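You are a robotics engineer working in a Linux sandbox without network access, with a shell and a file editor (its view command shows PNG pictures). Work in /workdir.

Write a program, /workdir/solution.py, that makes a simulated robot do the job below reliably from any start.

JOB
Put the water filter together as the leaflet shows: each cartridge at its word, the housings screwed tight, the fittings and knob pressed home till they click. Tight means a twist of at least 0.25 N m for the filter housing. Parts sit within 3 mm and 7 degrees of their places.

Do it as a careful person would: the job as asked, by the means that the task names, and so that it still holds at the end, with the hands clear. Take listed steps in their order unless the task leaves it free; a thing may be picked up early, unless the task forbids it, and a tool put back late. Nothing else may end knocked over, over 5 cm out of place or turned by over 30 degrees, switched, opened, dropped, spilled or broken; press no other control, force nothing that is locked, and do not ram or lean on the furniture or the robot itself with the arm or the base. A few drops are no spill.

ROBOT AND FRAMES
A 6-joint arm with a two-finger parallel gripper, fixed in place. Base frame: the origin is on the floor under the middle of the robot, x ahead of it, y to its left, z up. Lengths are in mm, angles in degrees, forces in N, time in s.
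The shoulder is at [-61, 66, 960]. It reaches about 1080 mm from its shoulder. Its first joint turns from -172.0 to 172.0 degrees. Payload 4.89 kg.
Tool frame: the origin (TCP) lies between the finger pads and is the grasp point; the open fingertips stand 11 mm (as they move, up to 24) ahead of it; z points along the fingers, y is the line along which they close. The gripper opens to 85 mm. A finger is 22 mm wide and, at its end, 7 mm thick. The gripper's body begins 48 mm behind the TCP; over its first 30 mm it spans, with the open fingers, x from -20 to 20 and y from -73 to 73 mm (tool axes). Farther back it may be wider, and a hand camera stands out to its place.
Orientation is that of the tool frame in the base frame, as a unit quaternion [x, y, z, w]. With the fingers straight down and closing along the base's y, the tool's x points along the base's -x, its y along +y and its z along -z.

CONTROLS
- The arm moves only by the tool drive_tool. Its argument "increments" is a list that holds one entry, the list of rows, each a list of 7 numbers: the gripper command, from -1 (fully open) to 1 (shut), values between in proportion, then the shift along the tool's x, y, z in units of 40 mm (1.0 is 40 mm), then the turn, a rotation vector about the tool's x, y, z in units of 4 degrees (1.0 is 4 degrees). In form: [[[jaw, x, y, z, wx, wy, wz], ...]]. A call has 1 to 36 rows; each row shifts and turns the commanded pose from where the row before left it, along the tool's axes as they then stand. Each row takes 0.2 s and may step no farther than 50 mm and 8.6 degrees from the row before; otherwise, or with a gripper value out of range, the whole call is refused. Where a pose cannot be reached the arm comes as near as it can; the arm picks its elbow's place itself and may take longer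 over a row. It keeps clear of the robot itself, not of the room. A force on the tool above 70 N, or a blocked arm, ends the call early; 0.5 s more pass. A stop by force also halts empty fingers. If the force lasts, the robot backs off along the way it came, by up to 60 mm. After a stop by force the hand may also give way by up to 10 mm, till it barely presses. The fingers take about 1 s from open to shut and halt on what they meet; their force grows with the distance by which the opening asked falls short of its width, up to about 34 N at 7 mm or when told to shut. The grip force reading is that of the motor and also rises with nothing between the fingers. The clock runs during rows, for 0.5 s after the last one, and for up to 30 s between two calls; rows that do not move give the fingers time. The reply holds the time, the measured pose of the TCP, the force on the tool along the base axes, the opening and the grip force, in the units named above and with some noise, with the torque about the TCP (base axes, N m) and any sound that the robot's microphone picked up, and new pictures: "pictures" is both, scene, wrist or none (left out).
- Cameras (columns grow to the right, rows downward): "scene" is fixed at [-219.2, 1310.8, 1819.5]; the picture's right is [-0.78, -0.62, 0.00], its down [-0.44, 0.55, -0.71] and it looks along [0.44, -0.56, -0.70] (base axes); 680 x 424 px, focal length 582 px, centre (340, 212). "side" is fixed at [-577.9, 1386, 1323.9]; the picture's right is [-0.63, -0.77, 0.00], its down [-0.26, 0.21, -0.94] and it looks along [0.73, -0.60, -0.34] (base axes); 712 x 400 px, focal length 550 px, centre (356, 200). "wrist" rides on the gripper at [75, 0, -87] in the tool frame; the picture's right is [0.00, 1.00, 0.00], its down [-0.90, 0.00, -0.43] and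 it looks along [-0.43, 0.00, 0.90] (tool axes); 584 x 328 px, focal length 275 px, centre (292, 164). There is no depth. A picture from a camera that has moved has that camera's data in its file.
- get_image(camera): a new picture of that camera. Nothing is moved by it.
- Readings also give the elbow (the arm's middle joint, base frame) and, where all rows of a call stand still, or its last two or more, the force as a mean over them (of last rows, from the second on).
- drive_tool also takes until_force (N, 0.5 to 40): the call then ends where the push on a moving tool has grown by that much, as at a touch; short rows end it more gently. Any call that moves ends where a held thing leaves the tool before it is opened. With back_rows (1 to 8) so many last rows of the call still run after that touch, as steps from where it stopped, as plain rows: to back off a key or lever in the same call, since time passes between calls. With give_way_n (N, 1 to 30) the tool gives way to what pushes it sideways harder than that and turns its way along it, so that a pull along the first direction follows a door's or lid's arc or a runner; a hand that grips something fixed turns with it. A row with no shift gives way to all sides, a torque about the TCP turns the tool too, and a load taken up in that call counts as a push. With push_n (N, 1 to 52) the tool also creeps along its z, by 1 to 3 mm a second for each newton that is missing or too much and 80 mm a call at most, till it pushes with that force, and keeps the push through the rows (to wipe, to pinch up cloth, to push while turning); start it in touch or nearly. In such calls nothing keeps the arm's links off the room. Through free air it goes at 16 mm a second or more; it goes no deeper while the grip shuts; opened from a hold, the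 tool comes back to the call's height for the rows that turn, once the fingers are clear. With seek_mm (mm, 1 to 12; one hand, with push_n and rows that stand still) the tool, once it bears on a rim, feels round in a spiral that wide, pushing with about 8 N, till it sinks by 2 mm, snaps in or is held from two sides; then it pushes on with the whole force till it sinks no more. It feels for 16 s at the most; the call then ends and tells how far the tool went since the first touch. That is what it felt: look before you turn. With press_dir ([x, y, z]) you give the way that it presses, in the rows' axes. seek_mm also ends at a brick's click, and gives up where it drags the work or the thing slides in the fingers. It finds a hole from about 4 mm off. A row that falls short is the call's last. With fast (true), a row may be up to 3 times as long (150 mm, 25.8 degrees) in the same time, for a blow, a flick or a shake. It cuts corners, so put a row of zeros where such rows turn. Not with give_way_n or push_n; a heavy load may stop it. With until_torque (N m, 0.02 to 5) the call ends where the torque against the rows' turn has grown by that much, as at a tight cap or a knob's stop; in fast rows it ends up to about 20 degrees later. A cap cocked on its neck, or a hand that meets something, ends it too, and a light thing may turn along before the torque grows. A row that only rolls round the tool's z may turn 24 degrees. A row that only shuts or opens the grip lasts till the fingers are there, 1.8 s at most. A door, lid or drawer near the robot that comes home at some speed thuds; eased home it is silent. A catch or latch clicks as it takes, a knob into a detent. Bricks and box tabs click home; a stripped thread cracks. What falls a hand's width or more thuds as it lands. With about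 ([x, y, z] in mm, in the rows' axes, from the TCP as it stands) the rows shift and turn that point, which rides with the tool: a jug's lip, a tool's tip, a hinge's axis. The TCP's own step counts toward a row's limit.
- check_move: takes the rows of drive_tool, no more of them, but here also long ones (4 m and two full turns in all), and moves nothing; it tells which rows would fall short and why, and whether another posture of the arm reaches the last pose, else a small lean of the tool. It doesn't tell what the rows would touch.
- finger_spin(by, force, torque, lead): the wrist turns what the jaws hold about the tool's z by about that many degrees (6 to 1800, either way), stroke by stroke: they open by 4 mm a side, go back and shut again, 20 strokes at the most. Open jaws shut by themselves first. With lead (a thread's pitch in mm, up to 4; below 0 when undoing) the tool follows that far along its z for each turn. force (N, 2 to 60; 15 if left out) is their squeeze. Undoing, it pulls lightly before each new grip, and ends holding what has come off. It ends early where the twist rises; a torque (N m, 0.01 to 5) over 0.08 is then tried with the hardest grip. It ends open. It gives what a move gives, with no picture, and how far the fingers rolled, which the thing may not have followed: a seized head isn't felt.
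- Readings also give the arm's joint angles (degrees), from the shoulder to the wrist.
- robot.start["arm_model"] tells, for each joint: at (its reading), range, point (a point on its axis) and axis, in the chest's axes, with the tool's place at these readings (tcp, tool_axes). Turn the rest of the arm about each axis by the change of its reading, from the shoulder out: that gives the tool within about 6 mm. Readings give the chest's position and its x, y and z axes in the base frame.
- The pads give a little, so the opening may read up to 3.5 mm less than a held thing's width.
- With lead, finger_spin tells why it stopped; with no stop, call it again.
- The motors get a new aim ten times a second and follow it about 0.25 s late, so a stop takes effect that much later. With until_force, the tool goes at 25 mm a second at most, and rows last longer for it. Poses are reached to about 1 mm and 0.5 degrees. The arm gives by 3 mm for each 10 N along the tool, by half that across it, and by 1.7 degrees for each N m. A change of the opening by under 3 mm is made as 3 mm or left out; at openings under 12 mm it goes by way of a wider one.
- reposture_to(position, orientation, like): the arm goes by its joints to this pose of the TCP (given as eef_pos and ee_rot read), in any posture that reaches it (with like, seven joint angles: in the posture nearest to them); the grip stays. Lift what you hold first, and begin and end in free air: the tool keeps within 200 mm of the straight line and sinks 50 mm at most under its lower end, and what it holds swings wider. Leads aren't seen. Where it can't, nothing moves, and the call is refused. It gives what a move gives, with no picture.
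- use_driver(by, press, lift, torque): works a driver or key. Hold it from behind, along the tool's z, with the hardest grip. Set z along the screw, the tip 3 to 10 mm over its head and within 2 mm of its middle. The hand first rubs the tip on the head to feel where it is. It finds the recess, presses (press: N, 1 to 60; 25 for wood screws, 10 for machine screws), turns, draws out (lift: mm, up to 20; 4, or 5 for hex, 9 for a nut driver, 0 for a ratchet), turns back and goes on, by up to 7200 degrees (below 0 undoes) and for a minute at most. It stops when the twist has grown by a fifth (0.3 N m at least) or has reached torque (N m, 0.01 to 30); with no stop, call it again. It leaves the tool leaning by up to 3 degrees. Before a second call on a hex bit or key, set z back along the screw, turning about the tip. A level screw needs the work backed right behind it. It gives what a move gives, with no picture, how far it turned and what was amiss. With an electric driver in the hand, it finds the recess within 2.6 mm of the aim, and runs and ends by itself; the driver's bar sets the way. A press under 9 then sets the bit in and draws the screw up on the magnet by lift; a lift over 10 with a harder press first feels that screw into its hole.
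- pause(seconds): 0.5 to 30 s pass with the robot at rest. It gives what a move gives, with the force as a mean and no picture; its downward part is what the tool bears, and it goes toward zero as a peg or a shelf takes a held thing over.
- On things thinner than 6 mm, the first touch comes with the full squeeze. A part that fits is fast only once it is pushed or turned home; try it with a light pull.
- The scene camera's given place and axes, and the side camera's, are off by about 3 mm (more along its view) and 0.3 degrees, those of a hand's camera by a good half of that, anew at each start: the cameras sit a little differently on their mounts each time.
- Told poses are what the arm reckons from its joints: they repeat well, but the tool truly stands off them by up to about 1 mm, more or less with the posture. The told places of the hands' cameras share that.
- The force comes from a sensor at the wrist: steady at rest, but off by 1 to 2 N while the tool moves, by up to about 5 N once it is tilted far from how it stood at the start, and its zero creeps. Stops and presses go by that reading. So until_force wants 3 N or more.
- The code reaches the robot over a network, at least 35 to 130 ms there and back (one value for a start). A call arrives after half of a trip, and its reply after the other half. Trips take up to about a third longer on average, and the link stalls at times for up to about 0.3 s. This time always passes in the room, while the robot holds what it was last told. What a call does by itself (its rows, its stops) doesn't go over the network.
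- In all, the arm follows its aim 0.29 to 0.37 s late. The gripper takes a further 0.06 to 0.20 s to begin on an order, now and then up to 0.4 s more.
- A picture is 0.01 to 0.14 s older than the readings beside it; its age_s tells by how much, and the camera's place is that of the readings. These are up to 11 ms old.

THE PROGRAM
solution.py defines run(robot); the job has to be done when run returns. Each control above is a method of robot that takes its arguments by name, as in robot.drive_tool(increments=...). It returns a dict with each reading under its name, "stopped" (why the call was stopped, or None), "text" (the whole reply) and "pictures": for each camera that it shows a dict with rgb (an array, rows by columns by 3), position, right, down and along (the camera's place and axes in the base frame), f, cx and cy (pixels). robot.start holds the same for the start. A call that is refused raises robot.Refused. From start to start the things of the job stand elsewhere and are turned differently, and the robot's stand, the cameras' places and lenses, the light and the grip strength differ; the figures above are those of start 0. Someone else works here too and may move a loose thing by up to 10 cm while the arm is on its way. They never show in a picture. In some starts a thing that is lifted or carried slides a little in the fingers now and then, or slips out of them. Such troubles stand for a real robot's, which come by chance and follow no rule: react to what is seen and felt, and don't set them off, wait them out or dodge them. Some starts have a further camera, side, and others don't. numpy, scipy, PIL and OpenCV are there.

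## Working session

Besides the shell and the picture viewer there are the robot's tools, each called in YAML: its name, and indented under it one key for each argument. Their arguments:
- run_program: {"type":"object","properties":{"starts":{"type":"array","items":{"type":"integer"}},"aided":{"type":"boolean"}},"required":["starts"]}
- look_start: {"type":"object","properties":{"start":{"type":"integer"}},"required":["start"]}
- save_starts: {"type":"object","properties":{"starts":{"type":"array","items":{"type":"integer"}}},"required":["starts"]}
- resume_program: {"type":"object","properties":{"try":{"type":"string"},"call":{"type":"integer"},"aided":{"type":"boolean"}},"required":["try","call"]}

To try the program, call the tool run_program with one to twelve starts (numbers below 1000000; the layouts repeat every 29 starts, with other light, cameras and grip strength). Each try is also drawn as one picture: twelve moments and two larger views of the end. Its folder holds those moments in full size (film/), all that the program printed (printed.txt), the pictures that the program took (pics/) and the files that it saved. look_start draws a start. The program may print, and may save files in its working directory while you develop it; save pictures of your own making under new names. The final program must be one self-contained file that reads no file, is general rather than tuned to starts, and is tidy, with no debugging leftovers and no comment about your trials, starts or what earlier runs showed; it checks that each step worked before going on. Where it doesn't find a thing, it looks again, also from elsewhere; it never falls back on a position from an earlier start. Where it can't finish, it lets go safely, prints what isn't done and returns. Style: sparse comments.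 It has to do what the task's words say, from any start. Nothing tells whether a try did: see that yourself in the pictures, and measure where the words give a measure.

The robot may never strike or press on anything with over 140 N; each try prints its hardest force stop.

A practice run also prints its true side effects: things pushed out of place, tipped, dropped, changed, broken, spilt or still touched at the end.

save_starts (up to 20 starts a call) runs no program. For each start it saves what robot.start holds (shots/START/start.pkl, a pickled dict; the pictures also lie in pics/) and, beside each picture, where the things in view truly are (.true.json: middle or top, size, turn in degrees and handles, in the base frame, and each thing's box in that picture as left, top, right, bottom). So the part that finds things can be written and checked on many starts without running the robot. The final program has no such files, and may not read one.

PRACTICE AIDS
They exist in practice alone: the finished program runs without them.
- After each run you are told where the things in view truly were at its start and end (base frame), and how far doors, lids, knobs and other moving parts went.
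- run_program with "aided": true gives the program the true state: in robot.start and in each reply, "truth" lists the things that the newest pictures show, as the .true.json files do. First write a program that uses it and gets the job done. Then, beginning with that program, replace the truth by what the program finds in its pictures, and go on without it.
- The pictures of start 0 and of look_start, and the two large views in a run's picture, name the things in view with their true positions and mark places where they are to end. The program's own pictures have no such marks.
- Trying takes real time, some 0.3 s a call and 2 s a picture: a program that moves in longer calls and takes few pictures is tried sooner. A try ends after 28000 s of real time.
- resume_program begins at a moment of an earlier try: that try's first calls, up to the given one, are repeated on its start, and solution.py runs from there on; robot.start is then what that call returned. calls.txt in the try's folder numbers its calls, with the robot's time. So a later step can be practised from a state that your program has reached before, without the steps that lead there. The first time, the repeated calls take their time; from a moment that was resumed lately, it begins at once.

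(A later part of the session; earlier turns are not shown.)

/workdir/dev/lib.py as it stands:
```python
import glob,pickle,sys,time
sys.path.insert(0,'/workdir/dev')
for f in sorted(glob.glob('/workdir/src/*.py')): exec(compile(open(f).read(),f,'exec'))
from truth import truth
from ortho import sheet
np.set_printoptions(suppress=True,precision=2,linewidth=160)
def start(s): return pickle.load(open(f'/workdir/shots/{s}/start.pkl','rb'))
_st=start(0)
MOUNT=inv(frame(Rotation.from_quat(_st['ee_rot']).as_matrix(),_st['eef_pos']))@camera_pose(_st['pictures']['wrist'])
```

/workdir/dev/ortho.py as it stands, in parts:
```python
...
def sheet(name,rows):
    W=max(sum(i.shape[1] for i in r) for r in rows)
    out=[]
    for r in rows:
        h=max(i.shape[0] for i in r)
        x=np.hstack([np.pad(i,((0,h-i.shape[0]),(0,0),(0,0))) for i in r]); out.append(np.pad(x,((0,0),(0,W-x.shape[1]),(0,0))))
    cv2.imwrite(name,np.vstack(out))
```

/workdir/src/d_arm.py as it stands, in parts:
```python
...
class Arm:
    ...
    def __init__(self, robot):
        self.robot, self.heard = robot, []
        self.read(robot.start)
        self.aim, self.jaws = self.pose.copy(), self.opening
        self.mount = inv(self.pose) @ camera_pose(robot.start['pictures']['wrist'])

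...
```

```bash
cd /workdir && sed -i 's/self.aim, self.jaws = self.pose.copy(), self.opening/self.aim, self.jaws = self.pose.copy(), min(self.opening, 85)/' src/d_arm.py && cat src/*.py dev/sv.py > solution.py && python3 -c "
import json
print(json.dumps(json.load(open('shots/7/pics/'+__import__('os').listdir('shots/7/pics')[0].split('_')[0]+'_scene.true.json')))[:6000])"; cat dev/truth.py dev/ortho.py dev/s2.py dev/shape.py
```

```text
{"time_s": 0.0, "things": [{"name": "filter base", "centre": [413.0, 492.0, 767.0], "size": [296.0, 140.0, 54.0], "yaw": -88.0, "tilt": 0, "foot_top_z": [740.0, 794.0], "box": [244, 186, 368, 271]}, {"name": "housing seal", "centre": [265.0, 524.0, 755.0], "size": [57.0, 57.0, 6.0], "yaw": -85.0, "tilt": 0, "foot_top_z": [752.0, 758.0], "box": [339, 250, 366, 268]}, {"name": "silt cartridge", "centre": [558.0, 609.0, 783.0], "size": [38.0, 38.0, 86.0], "yaw": -2.0, "tilt": 0, "foot_top_z": [740.0, 826.0], "box": [217, 198, 237, 238]}, {"name": "housing seal", "centre": [272.0, 436.0, 755.0], "size": [57.0, 57.0, 6.0], "yaw": -85.0, "tilt": 0, "foot_top_z": [752.0, 758.0], "box": [360, 229, 385, 247]}, {"name": "carbon cartridge", "centre": [303.0, 685.0, 783.0], "size": [38.0, 38.0, 86.0], "yaw": -105.0, "tilt": 0, "foot_top_z": [740.0, 826.0], "box": [280, 259, 300, 303]}, {"name": "housing seal", "centre": [279.0, 349.0, 755.0], "size": [57.0, 57.0, 6.0], "yaw": -85.0, "tilt": 0, "foot_top_z": [752.0, 758.0], "box": [379, 211, 403, 227]}, {"name": "mineral cartridge", "centre": [432.0, 715.0, 783.0], "size": [38.0, 38.0, 86.0], "yaw": -57.0, "tilt": 0, "foot_top_z": [740.0, 826.0], "box": [222, 242, 245, 285]}, {"name": "link tube", "centre": [578.0, 290.0, 763.0], "size": [43.0, 14.0, 46.0], "yaw": -147.0, "tilt": 0, "foot_top_z": [740.0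, 786.0], "box": [301, 159, 317, 175]}, {"name": "link tube", "centre": [473.0, 105.0, 763.0], "size": [43.0, 14.0, 46.0], "yaw": 17.0, "tilt": 0, "foot_top_z": [740.0, 786.0], "box": [372, 144, 387, 160]}, {"name": "filter housing", "centre": [319.0, 799.0, 768.0], "size": [57.0, 57.0, 98.0], "yaw": -20.0, "tilt": 90, "foot_top_z": [740.0, 797.0], "box": [220, 289, 269, 344]}, {"name": "filter housing", "centre": [432.0, 794.0, 789.0], "size": [57.0, 57.0, 98.0], "yaw": -70.0, "tilt": 0, "foot_top_z": [740.0, 838.0], "box": [186, 255, 222, 310]}, {"name": "filter housing", "centre": [549.0, 802.0, 789.0], "size": [57.0, 57.0, 98.0], "yaw": -118.0, "tilt": 0, "foot_top_z": [740.0, 838.0], "box": [144, 234, 180, 288]}, {"name": "inlet elbow", "centre": [279.0, 249.0, 748.0], "size": [33.0, 16.0, 38.0], "yaw": 79.0, "tilt": 90, "foot_top_z": [739.0, 756.0], "box": [403, 197, 417, 209]}, {"name": "drain stopper", "centre": [565.0, 534.0, 748.0], "size": [16.0, 16.0, 28.0], "yaw": 58.0, "tilt": 90, "foot_top_z": [740.0, 756.0], "box": [244, 210, 256, 218]}, {"name": "pressure gauge", "centre": [479.0, 298.0, 766.0], "size": [34.0, 34.0, 35.0], "yaw": -90.0, "tilt": 0, "foot_top_z": [748.0, 783.0], "box": [330, 170, 343, 182]}, {"name": "filter spout", "centre": [540.0, 428.0, 749.0], "size": [24.0, 62.0, 128.0], "yaw": 37.0, "tilt": 94, "foot_top_z": [731.0, 767.0], "box": [262, 185, 308, 210]}]}
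import json,glob,pickle,numpy as np
def truth(s):
    th={}
    for f in glob.glob(f'/workdir/shots/{s}/pics/*.true.json'):
        for t in json.load(open(f))['things']:
            th[(t['name'],tuple(t['centre']))]=t
    return [th[k] for k in sorted(th)]
import pickle,cv2,numpy as np
def wrists(path): return [d['pictures']['wrist'] for d in pickle.load(open(path,'rb')) if 'wrist' in d['pictures']]
def ortho(c,o,ex,ey,xr,yr,s=8,grid=10):
    o,ex,ey=map(lambda v:np.array(v,float),(o,ex,ey))
    X,Y=np.meshgrid(np.arange(xr[0],xr[1],1/s),np.arange(yr[1],yr[0],-1/s))
    P=o+X[...,None]*ex+Y[...,None]*ey-c['position']
    z=P@c['along'];im=cv2.remap(c['rgb'][...,::-1].copy(),(P@c['right']/z*c['f']+c['cx']-.5).astype('f'),(P@c['down']/z*c['f']+c['cy']-.5).astype('f'),cv2.INTER_CUBIC)
    for x in range(int(np.ceil(xr[0]/grid))*grid,int(xr[1]),grid):
        for y in range(int(np.ceil(yr[0]/grid))*grid,int(yr[1]),grid):
            cv2.drawMarker(im,(int((x-xr[0])*s),int((yr[1]-y)*s)),(0,255,255) if x or y else (255,0,255),cv2.MARKER_CROSS,5)
    return im
def d2(a): return np.array([np.cos(np.radians(a)),np.sin(np.radians(a)),0])
def sheet(name,rows):
    W=max(sum(i.shape[1] for i in r) for r in rows)
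    out=[]
    for r in rows:
        h=max(i.shape[0] for i in r)
        x=np.hstack([np.pad(i,((0,h-i.shape[0]),(0,0),(0,0))) for i in r]); out.append(np.pad(x,((0,0),(0,W-x.shape[1]),(0,0))))
    cv2.imwrite(name,np.vstack(out))
from shape import *
V=views('runs/005_start0/log.pkl')
def base(h,ny,nx,nr,nh,py,ph,pr,gr,x1,x2,x3,x4,kx,kr,kh,hr,sx,sy,ni,qr,qh,gi):
    p=box((-sx,-sy,0),(sx,sy,h),'white')
    for x in(-nx,0,nx): p+=post(h,nh,nr,'grey',at=(x,ny))+post(nh,nh+.05,ni,'hole',at=(x,ny))+post(nh,qh,qr,'grey',at=(x,ny))
    for x,r,t in((-x1,pr,'blue'),(-x2,pr,'red'),(-x3,gr,'green'),(-x4,gr,'green'),(0,pr,'black'),(x4,gr,'green'),(x3,gr,'green'),(x1,pr,'metal')):
        p+=post(h,ph,r,t,at=(x,py))
    p+=post(h,kh,kr,'grey',at=(kx,py))
    return Solid(p)
P=dict(h=27,ny=31,nx=85,nr=23.6,nh=47.2,py=-42,ph=39.2,pr=8.9,gr=7.9,x1=130,x2=100,x3=68,x4=40,kx=98,kr=4.1,kh=40.6,hr=5,sx=146.5,sy=69,ni=20.5,qr=6,qh=57,gi=4)
T=frame(turn(Z,-91),(415.5,556.4,740))
E=shift(0,0,5.)
P,T,E=shapefit(base,P,[k for k in P if k not in('py','hr','gi')],T,V[:10]+V[11:13],E=E,cam=True,sig=(50,50,1e-3,1e-5,1e-5,1),spans=(3,3,3,2,2,2,2,1.5,1.5,1.5,1.5))
pickle.dump((P,T,E),open('dev/cal0.pkl','wb'))
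ims=[draw(V[1],base(**P),T,2)]
def seal(r,ri,h): return Solid(post(0,h,r,'red',ri))
P,T,_=shapefit(seal,dict(r=28.5,ri=24,h=5),['r','ri','h'],frame(pos=(283,560,752)),V[10:13],E=E);ims.append(draw(V[11],seal(**P),T,3))
def stop(sr,sl,r,l): return Solid(post(0,sl,sr,'white')+post(sl,l,r,'red'))
T=frame(turn(Z,143+90)@turn(X,-90),(555,509,748))@shift(0,0,-14)
for T in (T,frame(turn(Z,143+90)@turn(X,90),(555,509,748))@shift(0,0,-14)):
    P,T,_=shapefit(stop,dict(sr=5,sl=12,r=8,l=28),['sr','sl','r','l'],T,[V[i] for i in(23,24,25,26,27,8)],E=E);ims.append(draw(V[24],stop(**P),T,4))
def link(sr,sl,cr,cl,r,br,top,x): return Solid(sum([post(0,sl,sr,'white',at=(s,0))+post(sl,cl,cr,'green',at=(s,0)) for s in(-x,x)],[])+pipe([(-x,0,cl-2)]+bend(-x+br,top-br,br,180,90)+bend(x-br,top-br,br,90,0)+[(x,0,cl-2)],r,'green'))
P,T,_=shapefit(link,dict(sr=4.4,sl=12,cr=7.2,cl=22,r=6,br=9,top=40,x=14),['sr','sl','cr','cl','r','br','top','x'],frame(turn(Z,-20),(546,442,740)),[V[i] for i in(23,24,25,8,9,0)],E=E);ims.append(draw(V[25],link(**P),T,4))
def elbow(sr,sl,r,l,ar,az,al): return Solid(post(0,sl,sr,'white')+post(sl,l,r,'blue')+rod((0,0,az),(-al,0,az),ar,'blue')+rod((-al,0,az),(-25,0,az),5.5,'white'))
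T=frame(turn(Z,125),(560,162,748))@frame(np.column_stack([X,Z,-Y]),(9,19,0))
P,T,_=shapefit(elbow,dict(sr=5.2,sl=12,r=8,l=38,ar=7,az=29,al=22),['sr','sl','r','l','ar','az','al'],T,V[18:23],E=E);ims.append(draw(V[20],elbow(**P),T,4))
rows=[ims];ims=[]
def spout(sr,sl,fr,fl,cr,cl,r,br,top,w,end): return Solid(post(0,sl,sr,'white')+post(sl,fl,fr,'metal')+post(fl,cl,cr,'metal')+pipe([(0,0,cl)]+bend(br,top-br,br,180,90)+bend(w-br,top-br,br,90,0)+[(w,0,end)],r,'metal'))
T=frame(turn(Z,-90),(331,311,749))@frame(turn(Z,-14)@np.column_stack([Y,Z,X]),(-69,-2,3))
P,T,_=shapefit(spout,dict(sr=5.2,sl=12,fr=12,fl=15,cr=8,cl=34,r=4.6,br=17,top=123,w=45,end=93),'sr sl fr fl cr cl r br top w end'.split(),T,V[13:18],E=E,spans=(9,8,7,6,5,4,3,3,2,2,1.5,1.5));ims.append(draw(V[13],spout(**P),T,3))
def knob(r,h,r0,h0): return Solid(post(0,h0,r0,'black')+post(h0,h,r,'black'))
p=V[29].ground(np.array([313,156.]),760);print(p)
P,T,_=shapefit(knob,dict(r=13,h=20,r0=12,h0=12),['r','h','r0'],frame(pos=(*p[:2],740)),[V[i] for i in(10,11,29,30,31)],E=E,sig=(50,50,1e-3,1e-5,1e-5,1));ims.append(draw(V[30],knob(**P),T,4))
def gauge(sr,sl,cr,cl,r,h,fr): return Solid(post(0,sl,sr,'white')+post(sl,cl,cr,'metal')+post(cl,h,r,'black')+post(h,h+.1,fr,'white'))
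G=dict(sr=5.2,sl=12,cr=7,cl=21,r=17,h=35,fr=15)
P,T,_=shapefit(gauge,G,['r','h','fr','cl'],frame(pos=(545,645,740)),[V[i] for i in(27,7,8,23,0,2)],E=E,sig=(50,50,1e-3,1e-5,1e-5,1));ims.append(draw(V[27],gauge(**P),T,4))
P,T,_=shapefit(gauge,P,['sr','cr','sl'],frame(turn(X,180),(536,698,775)),[V[i] for i in(28,33)],E=E,sig=(50,50,1e-3,1e-5,1e-5,1));ims.append(draw(V[28],gauge(**P),T,4))
rows.append(ims);ims=[]
def hous(r,m,g,c,h,b): return Solid(post(0,m,r,'blue',b)+post(m,c,g,'glass')+post(c,h,r,'blue'))
a=V[34].ground(np.array([340,112.]),768);b=V[34].ground(np.array([235,200.]),768);z=unit(b-a)
P,T,_=shapefit(hous,dict(r=28.5,m=18,g=27,c=84,h=98,b=24),['r','m','c','h','b'],frame(swing(Z,z),np.array([280,848,768.5])-49*z),V[32:38],E=E,spans=(9,8,7,6,5,4,3,3,2,2,1.5,1.5));ims.append(draw(V[34],hous(**P),T,2))
def cart(r,h,t,tr,b,l0,l1,c): return Solid(post(0,c,r,'grey')+post(c,l0,r-.5,'black')+post(l0,l1,r-.4,'white')+post(l1,t,r-.5,'black')+post(t,h,r,'grey')+post(h,h+.05,tr,'black',b))
P,T,_=shapefit(cart,dict(r=19,h=86,t=80,tr=17,b=10,l0=48,l1=66,c=6),['r','h','t','tr','b','l0','l1'],frame(pos=(259,729,740)),[V[i] for i in(32,33,34,36)],E=E,sig=(50,50,1e-3,1e-5,1e-5,1));ims.append(draw(V[34],cart(**P),T,3))
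rows.append(ims)
sheet('dev/m1.png',rows)
for c,yaw in (((406,868,768.5),-74),((537,866,768.5),50),((280,848,768.5),126)):
  for d in (90,-90,0,180):
    z=turn(Z,yaw+d)@X
    print(c,d,end=' ');shapefit(hous,dict(r=27.8,m=17.4,g=27,c=81.6,h=97.5,b=23),[],frame(swing(Z,z),np.array(c)-49*z),V[32:39],E=E,spans=(3,2,2,1.5))
import sys,pickle
for f in ('a_geom','b_hand','c_view'): exec(open(f'/workdir/src/{f}.py').read())
from ortho import sheet
st=pickle.load(open('/workdir/shots/0/start.pkl','rb'))
MOUNT=inv(frame(Rotation.from_quat(st['ee_rot']).as_matrix(),st['eef_pos']))@camera_pose(st['pictures']['wrist'])
def views(path): return [View(d['pictures']['wrist'],MOUNT,d['opening']) for d in pickle.load(open(path,'rb')) if 'wrist' in d['pictures'] and 'opening' in d]
def draw(v,solid,T,s=4,pad=12,others=()):
    o=Outline(v,solid,T,others)
    if not len(o): return np.zeros((10,10,3),np.uint8)
    lo=np.maximum(o.uv.min(0)-pad,0).astype(int);hi=np.minimum(o.uv.max(0)+pad,v.size).astype(int)
    im=cv2.resize(v.rgb[lo[1]:hi[1],lo[0]:hi[0],::-1],None,fx=s,fy=s,interpolation=cv2.INTER_CUBIC)
    r,w=o.search(1.5)
    for p,ww in zip(o.uv,w): cv2.circle(im,tuple(((p-lo+.5)*s).astype(int)),1,(0,255,0) if ww>.4 else (255,0,255),-1)
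    return im
def shapefit(make,P,free,T,V,E=np.eye(4),cam=False,spans=(6,5,4,3,3,2,2,1.5,1.5,1.5),sig=(50,50,50,1,1,1),perview=0):
    P=dict(P);T=T.copy();E=E.copy()
    for span in spans:
        S=make(**P);n=12+len(free);A=np.zeros((n,n));b=np.zeros(n);res=[]
        Sd=[make(**{**P,k:P[k]+1e-4}) for k in free]
        for v in V:
            v.correct(E);o=Outline(v,S,T)
            if len(o)<3: continue
            r,w=o.search(span);g=o.rates();eye=apply(inv(T),v.eye)
            J=np.zeros((len(r),n));J[:,:3]=g;J[:,3:6]=np.cross(o.points-T[:3,3],g)
            if cam: J[:,6:9]=-g@v.R;J[:,9:12]=-np.cross(o.points-v.eye,g)@v.R
            p0=S.outline(eye)[o.index]
            for i,s in enumerate(Sd):
                q=s.outline(eye)
                if len(q)==len(S.spots): J[:,12+i]=np.sum((q[o.index]-p0)@T[:3,:3].T*g,1)/1e-4
            w=w/(1+(r/(span/3))**2);A+=J.T@(J*w[:,None]);b+=J.T@(w*r);res+=list(r[w>.2])
        A+=np.diag(np.r_[1/np.array(sig)**2,[.1]*3,[1e4]*3,[1.]*len(free)])
        x=np.linalg.solve(A,b);T=nudge(T,x[:6],T[:3,3]);E=E@nudge(np.eye(4),x[6:12],np.zeros(3))
        for i,k in enumerate(free): P[k]+=x[12+i]
    for v in V: v.correct(E)
    print('n',len(res),'mad',np.median(np.abs(res)).round(2),'pos',T[:3,3].round(2),'eul',Rotation.from_matrix(T[:3,:3]).as_euler('ZYX',degrees=True).round(2))
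    print({k:round(float(v),2) for k,v in P.items()})
    if cam: print('cam',E[:3,3].round(2),Rotation.from_matrix(E[:3,:3]).as_rotvec(degrees=True).round(3))
    return P,T,E
```

run_program:
  starts: [30,33,35,36]
  aided: true

```text
start 30: the program ran to its end; ended at 42 s after 21 calls; force stops 0; side effects: none; picture: runs/016_start30/film.png
truly, at the start (base frame, mm): filter base middle [478.0, -464.0, 767.0], turned -178.0 degrees; housing seal middle [507.0, -328.0, 755.0], turned 177.0 degrees; silt cartridge middle [555.0, -626.0, 783.0], turned -133.0 degrees; housing seal middle [419.0, -324.0, 755.0], turned 177.0 degrees; carbon cartridge middle [663.0, -307.0, 783.0], turned 41.0 degrees; housing seal middle [332.0, -319.0, 755.0], turned 177.0 degrees; mineral cartridge middle [665.0, -480.0, 783.0], turned -180.0 degrees; link tube middle [76.0, -426.0, 763.0], turned 72.0 degrees; link tube middle [169.0, -293.0, 763.0], turned -159.0 degrees; filter housing middle [774.0, -331.0, 789.0], turned 175.0 degrees; filter housing middle [751.0, -436.0, 768.0], turned 177.0 degrees; filter housing middle [702.0, -604.0, 768.0], turned 0.0 degrees; inlet elbow middle [142.0, -359.0, 748.0], turned 82.0 degrees; drain stopper middle [360.0, -586.0, 748.0], turned 60.0 degrees; pressure gauge middle [131.0, -678.0, 758.0], turned -116.0 degrees; filter spout middle [59.0, -621.0, 749.0], turned 56.0 degrees
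truly, at the end (base frame, mm): filter base middle [478.0, -464.0, 767.0], turned -178.0 degrees; housing seal middle [507.0, -328.0, 755.0], turned 177.0 degrees; silt cartridge middle [555.0, -626.0, 783.0], turned -133.0 degrees; housing seal middle [419.0, -324.0, 755.0], turned 177.0 degrees; carbon cartridge middle [663.0, -307.0, 783.0], turned 41.0 degrees; housing seal middle [332.0, -319.0, 755.0], turned 177.0 degrees; mineral cartridge middle [665.0, -480.0, 783.0], turned -180.0 degrees; link tube middle [76.0, -426.0, 763.0], turned 72.0 degrees; link tube middle [169.0, -293.0, 763.0], turned -159.0 degrees; filter housing middle [774.0, -331.0, 789.0], turned 175.0 degrees; filter housing middle [751.0, -436.0, 768.0], turned 177.0 degrees; filter housing middle [702.0, -604.0, 768.0], turned 0.0 degrees; inlet elbow middle [142.0, -359.0, 748.0], turned 82.0 degrees; drain stopper middle [360.0, -586.0, 748.0], turned 60.0 degrees; pressure gauge middle [131.0, -678.0, 758.0], turned -116.0 degrees; filter spout middle [59.0, -621.0, 749.0], turned 56.0 degrees
420 150 True 5 15.0 [416. 112. 264.] 3.0 6 
420 -70 True 5 0.0 [400. -31. 263.] 4.8 10 
240 -80 True 4 0.0 [242. -36. 264.] 6.3 13 
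240 170 True 5 15.0 [274. 153. 264.] 8.1 17 
60 170 True 4 15.0 [ 93. 151. 264.] 9.8 20 
60 -80 True 5 0.0 [ 63. -37. 263.] 11.6 23 
-110 -70 True 4 0.0 [-108.  -27.  264.] 13.3 27 
-110 150 True 4 15.0 [-75. 132. 264.] 14.8 30 
-290 130 True 4 15.0 [-219.  135.  258.] 17.4 35 
-290 -60 True 4 0.0 [-276.  -19.  264.] 19.1 38 
filter housing 240 True 3 15.0 [-265.   -6.  168.] 21.9 43 
filter housing 240 True 2 15.0 [-263.  -93.  181.] 23.1 45 
filter housing 240 True 5 30.0 [-193.  114.  160.] 24.9 49 
base 240 True 7 15.0 [ 13. -19. 169.] 27.0 53 
base 240 True 23 15.0 [-72.  21. 149.] 32.4 60 
drain stopper 200 True 6 15.0 [ 88. 100. 104.] 34.3 64 
pressure gauge 280 True 6 15.0 [314. 134. 179.] 36.2 68 
filter spout 240 True 4 30.0 [345.  85. 113.] 37.8 71 
link tube 200 True 4 15.0 [332. -64. 104.] 39.3 75 
inlet elbow 200 True 3 15.0 [ 284. -130.  101.] 40.8 78 
link tube 200 True 2 15.0 [ 243. -190.  111.] 42.0 81

start 33: the program ran to its end; ended at 43 s after 21 calls; force stops 0; side effects: none; picture: runs/016_start33/film.png
truly, at the start (base frame, mm): filter base middle [410.0, 394.0, 767.0], turned -92.0 degrees; housing seal middle [283.0, 498.0, 755.0], turned -90.0 degrees; silt cartridge middle [580.0, 617.0, 783.0], turned -114.0 degrees; housing seal middle [283.0, 410.0, 755.0], turned -90.0 degrees; carbon cartridge middle [293.0, 618.0, 783.0], turned -84.0 degrees; housing seal middle [283.0, 322.0, 755.0], turned -90.0 degrees; mineral cartridge middle [426.0, 600.0, 783.0], turned -54.0 degrees; link tube middle [590.0, 138.0, 763.0], turned 92.0 degrees; link tube middle [545.0, 391.0, 763.0], turned 173.0 degrees; filter housing middle [330.0, 704.0, 768.0], turned -91.0 degrees; filter housing middle [410.0, 723.0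, 789.0], turned -103.0 degrees; filter housing middle [527.0, 742.0, 768.0], turned 68.0 degrees; inlet elbow middle [215.0, 328.0, 748.0], turned -2.0 degrees; drain stopper middle [357.0, 53.0, 748.0], turned 66.0 degrees; pressure gauge middle [572.0, 501.0, 758.0], turned 106.0 degrees; filter spout middle [550.0, 261.0, 749.0], turned 98.0 degrees
truly, at the end (base frame, mm): filter base middle [410.0, 394.0, 767.0], turned -92.0 degrees; housing seal middle [283.0, 498.0, 755.0], turned -90.0 degrees; silt cartridge middle [580.0, 617.0, 783.0], turned -114.0 degrees; housing seal middle [283.0, 410.0, 755.0], turned -90.0 degrees; carbon cartridge middle [293.0, 618.0, 783.0], turned -84.0 degrees; housing seal middle [283.0, 322.0, 755.0], turned -90.0 degrees; mineral cartridge middle [426.0, 600.0, 783.0], turned -54.0 degrees; link tube middle [590.0, 138.0, 763.0], turned 92.0 degrees; link tube middle [545.0, 391.0, 763.0], turned 173.0 degrees; filter housing middle [330.0, 704.0, 768.0], turned -91.0 degrees; filter housing middle [439.0, 658.0, 789.0], turned -103.0 degrees; filter housing middle [527.0, 742.0, 768.0], turned 68.0 degrees; inlet elbow middle [215.0, 328.0, 748.0], turned -2.0 degrees; drain stopper middle [357.0, 53.0, 748.0], turned 66.0 degrees; pressure gauge middle [572.0, 501.0, 758.0], turned 106.0 degrees; filter spout middle [550.0, 261.0, 749.0], turned 98.0 degrees
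420 150 True 12 15.0 [387. 132. 264.] 4.5 8 
420 -70 True 4 0.0 [418. -26. 264.] 6.1 11 
240 -80 True 4 0.0 [238. -38. 264.] 7.6 15 
240 170 True 4 15.0 [240. 143. 266.] 9.1 18 
60 170 True 4 15.0 [ 94. 154. 265.] 10.7 21 
60 -80 True 5 0.0 [ 59. -38. 264.] 12.6 24 
-110 -70 True 4 0.0 [-112.  -27.  263.] 14.1 27 
-110 150 True 4 15.0 [-109.  124.  266.] 15.6 31 
-290 130 True 3 15.0 [-231.  141.  261.] 17.0 33 
-290 -60 True 4 0.0 [-292.  -17.  264.] 18.5 36 
filter housing 240 True 2 15.0 [-303.   12.  184.] 20.1 40 
filter housing 240 True 3 15.0 [-327.  114.  165.] 21.4 43 
filter housing 240 True 4 15.0 [-285.  -23.  147.] 23.0 47 
pressure gauge 240 True 6 30.0 [-105.  126.  155.] 24.9 50 
link tube 200 True 3 30.0 [  4. 122. 126.] 26.3 53 
base 240 True 11 15.0 [ 11.  18. 170.] 29.2 58 
base 240 True 23 15.0 [-12. -18. 169.] 34.6 65 
inlet elbow 200 True 4 15.0 [  40. -164.  102.] 36.1 69 
filter spout 200 True 9 15.0 [120. 113. 108.] 38.7 73 
link tube 200 True 8 15.0 [258. 134. 111.] 41.1 77 
drain stopper 200 True 6 15.0 [297. -54. 103.] 43.0 82

start 35: the program ran to its end; ended at 43 s after 21 calls; force stops 0; side effects: none; picture: runs/016_start35/film.png
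truly, at the start (base frame, mm): filter base middle [484.0, -525.0, 767.0], turned 180.0 degrees; housing seal middle [652.0, -394.0, 755.0], turned -178.0 degrees; silt cartridge middle [678.0, -639.0, 783.0], turned 117.0 degrees; housing seal middle [564.0, -397.0, 755.0], turned -178.0 degrees; carbon cartridge middle [680.0, -486.0, 783.0], turned -103.0 degrees; housing seal middle [476.0, -400.0, 755.0], turned -178.0 degrees; mineral cartridge middle [688.0, -565.0, 783.0], turned -2.0 degrees; link tube middle [69.0, -636.0, 763.0], turned 121.0 degrees; link tube middle [107.0, -400.0, 763.0], turned -53.0 degrees; filter housing middle [767.0, -387.0, 768.0], turned 86.0 degrees; filter housing middle [781.0, -516.0, 768.0], turned 40.0 degrees; filter housing middle [781.0, -632.0, 768.0], turned -25.0 degrees; inlet elbow middle [197.0, -385.0, 748.0], turned -55.0 degrees; drain stopper middle [92.0, -528.0, 748.0], turned -128.0 degrees; pressure gauge middle [298.0, -551.0, 758.0], turned -136.0 degrees; filter spout middle [181.0, -660.0, 749.0], turned -36.0 degrees
truly, at the end (base frame, mm): filter base middle [484.0, -525.0, 767.0], turned 180.0 degrees; housing seal middle [652.0, -394.0, 755.0], turned -178.0 degrees; silt cartridge middle [678.0, -639.0, 783.0], turned 117.0 degrees; housing seal middle [564.0, -397.0, 755.0], turned -178.0 degrees; carbon cartridge middle [680.0, -486.0, 783.0], turned -103.0 degrees; housing seal middle [476.0, -400.0, 755.0], turned -178.0 degrees; mineral cartridge middle [688.0, -565.0, 783.0], turned -2.0 degrees; link tube middle [69.0, -636.0, 763.0], turned 121.0 degrees; link tube middle [107.0, -400.0, 763.0], turned -53.0 degrees; filter housing middle [767.0, -387.0, 768.0], turned 86.0 degrees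; filter housing middle [781.0, -516.0, 768.0], turned 40.0 degrees; filter housing middle [781.0, -632.0, 768.0], turned -25.0 degrees; inlet elbow middle [197.0, -385.0, 748.0], turned -55.0 degrees; drain stopper middle [92.0, -528.0, 748.0], turned -128.0 degrees; pressure gauge middle [298.0, -551.0, 758.0], turned -136.0 degrees; filter spout middle [181.0, -660.0, 749.0], turned -36.0 degrees
420 150 True 15 15.0 [386. 134. 265.] 5.0 9 
420 -70 True 4 0.0 [418. -27. 264.] 6.5 12 
240 -80 True 4 0.0 [238. -37. 263.] 8.0 15 
240 170 True 4 15.0 [239. 144. 265.] 9.5 18 
60 170 True 4 15.0 [ 93. 152. 265.] 11.2 21 
60 -80 True 5 0.0 [ 59. -37. 263.] 12.9 24 
-110 -70 True 4 0.0 [-111.  -26.  264.] 15.3 28 
-110 150 True 4 15.0 [-111.  123.  266.] 17.6 32 
-290 130 True 3 30.0 [-224.   55.  247.] 19.7 36 
-290 -60 True 3 15.0 [-231.  -50.  260.] 21.0 39 
filter housing 240 True 3 15.0 [-271.   -3.  165.] 22.4 42 
filter housing 240 True 3 15.0 [-261.  109.  162.] 23.8 44 
filter housing 240 True 4 15.0 [-263.  -72.  148.] 25.3 47 
base 240 True 8 15.0 [ 72.  18. 149.] 27.6 51 
base 240 True 23 15.0 [ -7.  -0. 171.] 32.9 58 
pressure gauge 200 True 4 15.0 [131.  33. 106.] 34.4 62 
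filter spout 200 True 4 15.0 [271.  99. 103.] 36.7 66 
link tube 240 True 4 15.0 [338.  97. 141.] 39.0 70 
drain stopper 200 True 3 0.0 [347.   0. 102.] 40.3 73 
link tube 200 True 3 15.0 [ 332. -104.  114.] 41.5 75 
inlet elbow 200 True 2 15.0 [ 256. -122.  104.] 42.6 78

start 36: the program ran to its end; ended at 41 s after 21 calls; force stops 0; side effects: none; picture: runs/016_start36/film.png
truly, at the start (base frame, mm): filter base middle [413.0, 492.0, 767.0], turned -88.0 degrees; housing seal middle [265.0, 524.0, 755.0], turned -85.0 degrees; silt cartridge middle [558.0, 609.0, 783.0], turned -2.0 degrees; housing seal middle [272.0, 436.0, 755.0], turned -85.0 degrees; carbon cartridge middle [303.0, 685.0, 783.0], turned -105.0 degrees; housing seal middle [279.0, 349.0, 755.0], turned -85.0 degrees; mineral cartridge middle [432.0, 715.0, 783.0], turned -57.0 degrees; link tube middle [578.0, 290.0, 763.0], turned -147.0 degrees; link tube middle [473.0, 105.0, 763.0], turned 17.0 degrees; filter housing middle [319.0, 799.0, 768.0], turned -20.0 degrees; filter housing middle [432.0, 794.0, 789.0], turned -70.0 degrees; filter housing middle [549.0, 802.0, 789.0], turned -118.0 degrees; inlet elbow middle [279.0, 249.0, 748.0], turned 79.0 degrees; drain stopper middle [565.0, 534.0, 748.0], turned 58.0 degrees; pressure gauge middle [479.0, 298.0, 766.0], turned -90.0 degrees; filter spout middle [540.0, 428.0, 749.0], turned 37.0 degrees
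truly, at the end (base frame, mm): filter base middle [413.0, 492.0, 767.0], turned -88.0 degrees; housing seal middle [265.0, 524.0, 755.0], turned -85.0 degrees; silt cartridge middle [558.0, 609.0, 783.0], turned -2.0 degrees; housing seal middle [272.0, 436.0, 755.0], turned -85.0 degrees; carbon cartridge middle [303.0, 685.0, 783.0], turned -105.0 degrees; housing seal middle [279.0, 349.0, 755.0], turned -85.0 degrees; mineral cartridge middle [432.0, 715.0, 783.0], turned -57.0 degrees; link tube middle [578.0, 290.0, 763.0], turned -147.0 degrees; link tube middle [473.0, 105.0, 763.0], turned 17.0 degrees; filter housing middle [319.0, 799.0, 768.0], turned -20.0 degrees; filter housing middle [432.0, 794.0, 789.0], turned -70.0 degrees; filter housing middle [549.0, 802.0, 789.0], turned -118.0 degrees; inlet elbow middle [279.0, 249.0, 748.0], turned 79.0 degrees; drain stopper middle [565.0, 534.0, 748.0], turned 58.0 degrees; pressure gauge middle [479.0, 298.0, 766.0], turned -90.0 degrees; filter spout middle [540.0, 428.0, 749.0], turned 37.0 degrees
420 150 True 4 15.0 [385. 135. 265.] 2.7 7 
420 -70 True 4 0.0 [420. -26. 264.] 4.3 10 
240 -80 True 4 0.0 [241. -37. 263.] 5.8 14 
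240 170 True 4 15.0 [239. 144. 265.] 7.4 17 
60 170 True 4 15.0 [ 93. 153. 265.] 9.0 21 
60 -80 True 5 0.0 [ 61. -36. 264.] 10.7 24 
-110 -70 True 4 0.0 [-110.  -26.  264.] 12.6 27 
-110 150 True 4 15.0 [-111.  125.  266.] 14.2 31 
-290 130 True 3 15.0 [-231.  137.  261.] 15.6 34 
-290 -60 True 4 0.0 [-278.  -18.  264.] 17.3 37 
filter housing 240 True 3 15.0 [-300.   40.  190.] 19.1 41 
filter housing 240 True 2 30.0 [-305.  121.  186.] 20.2 44 
filter housing 240 True 4 15.0 [-289.  -55.  163.] 22.0 48 
base 240 True 12 15.0 [ 12. -17. 169.] 25.1 53 
base 240 True 23 15.0 [-72.  19. 149.] 30.6 61 
drain stopper 240 True 6 15.0 [-54. 118. 143.] 32.6 65 
filter spout 200 True 6 15.0 [ 29.  96. 103.] 34.6 69 
pressure gauge 200 True 3 15.0 [143.  38. 116.] 35.9 72 
link tube 200 True 3 30.0 [179. 109. 111.] 37.3 75 
link tube 200 True 4 15.0 [323.  29. 108.] 38.9 78 
inlet elbow 200 True 5 15.0 [ 213. -129.  110.] 40.7 82
```

```bash
cd /workdir && sed -i 's/^        print(sx,sy,ok.*$/        pass/; s/^        print(name,dist.*$/        pass/' dev/sv.py && cat src/*.py dev/sv.py > solution.py && cat > dev/v2.py <<'EOF'
from lib import *
d=pickle.load(open(sys.argv[1],'rb'))
idx=eval(sys.argv[2]);cols=int(sys.argv[3])
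ims=[d['log'][i]['pic']['rgb'][...,::-1] for i in idx]
sheet('dev/m1.png',[ims[i:i+cols] for i in range(0,len(ims),cols)])
EOF
rm -f dev/m1.png; python3 dev/v2.py runs/016_start36/survey.pkl "range(12)" 3
```

```text
(no output)
```

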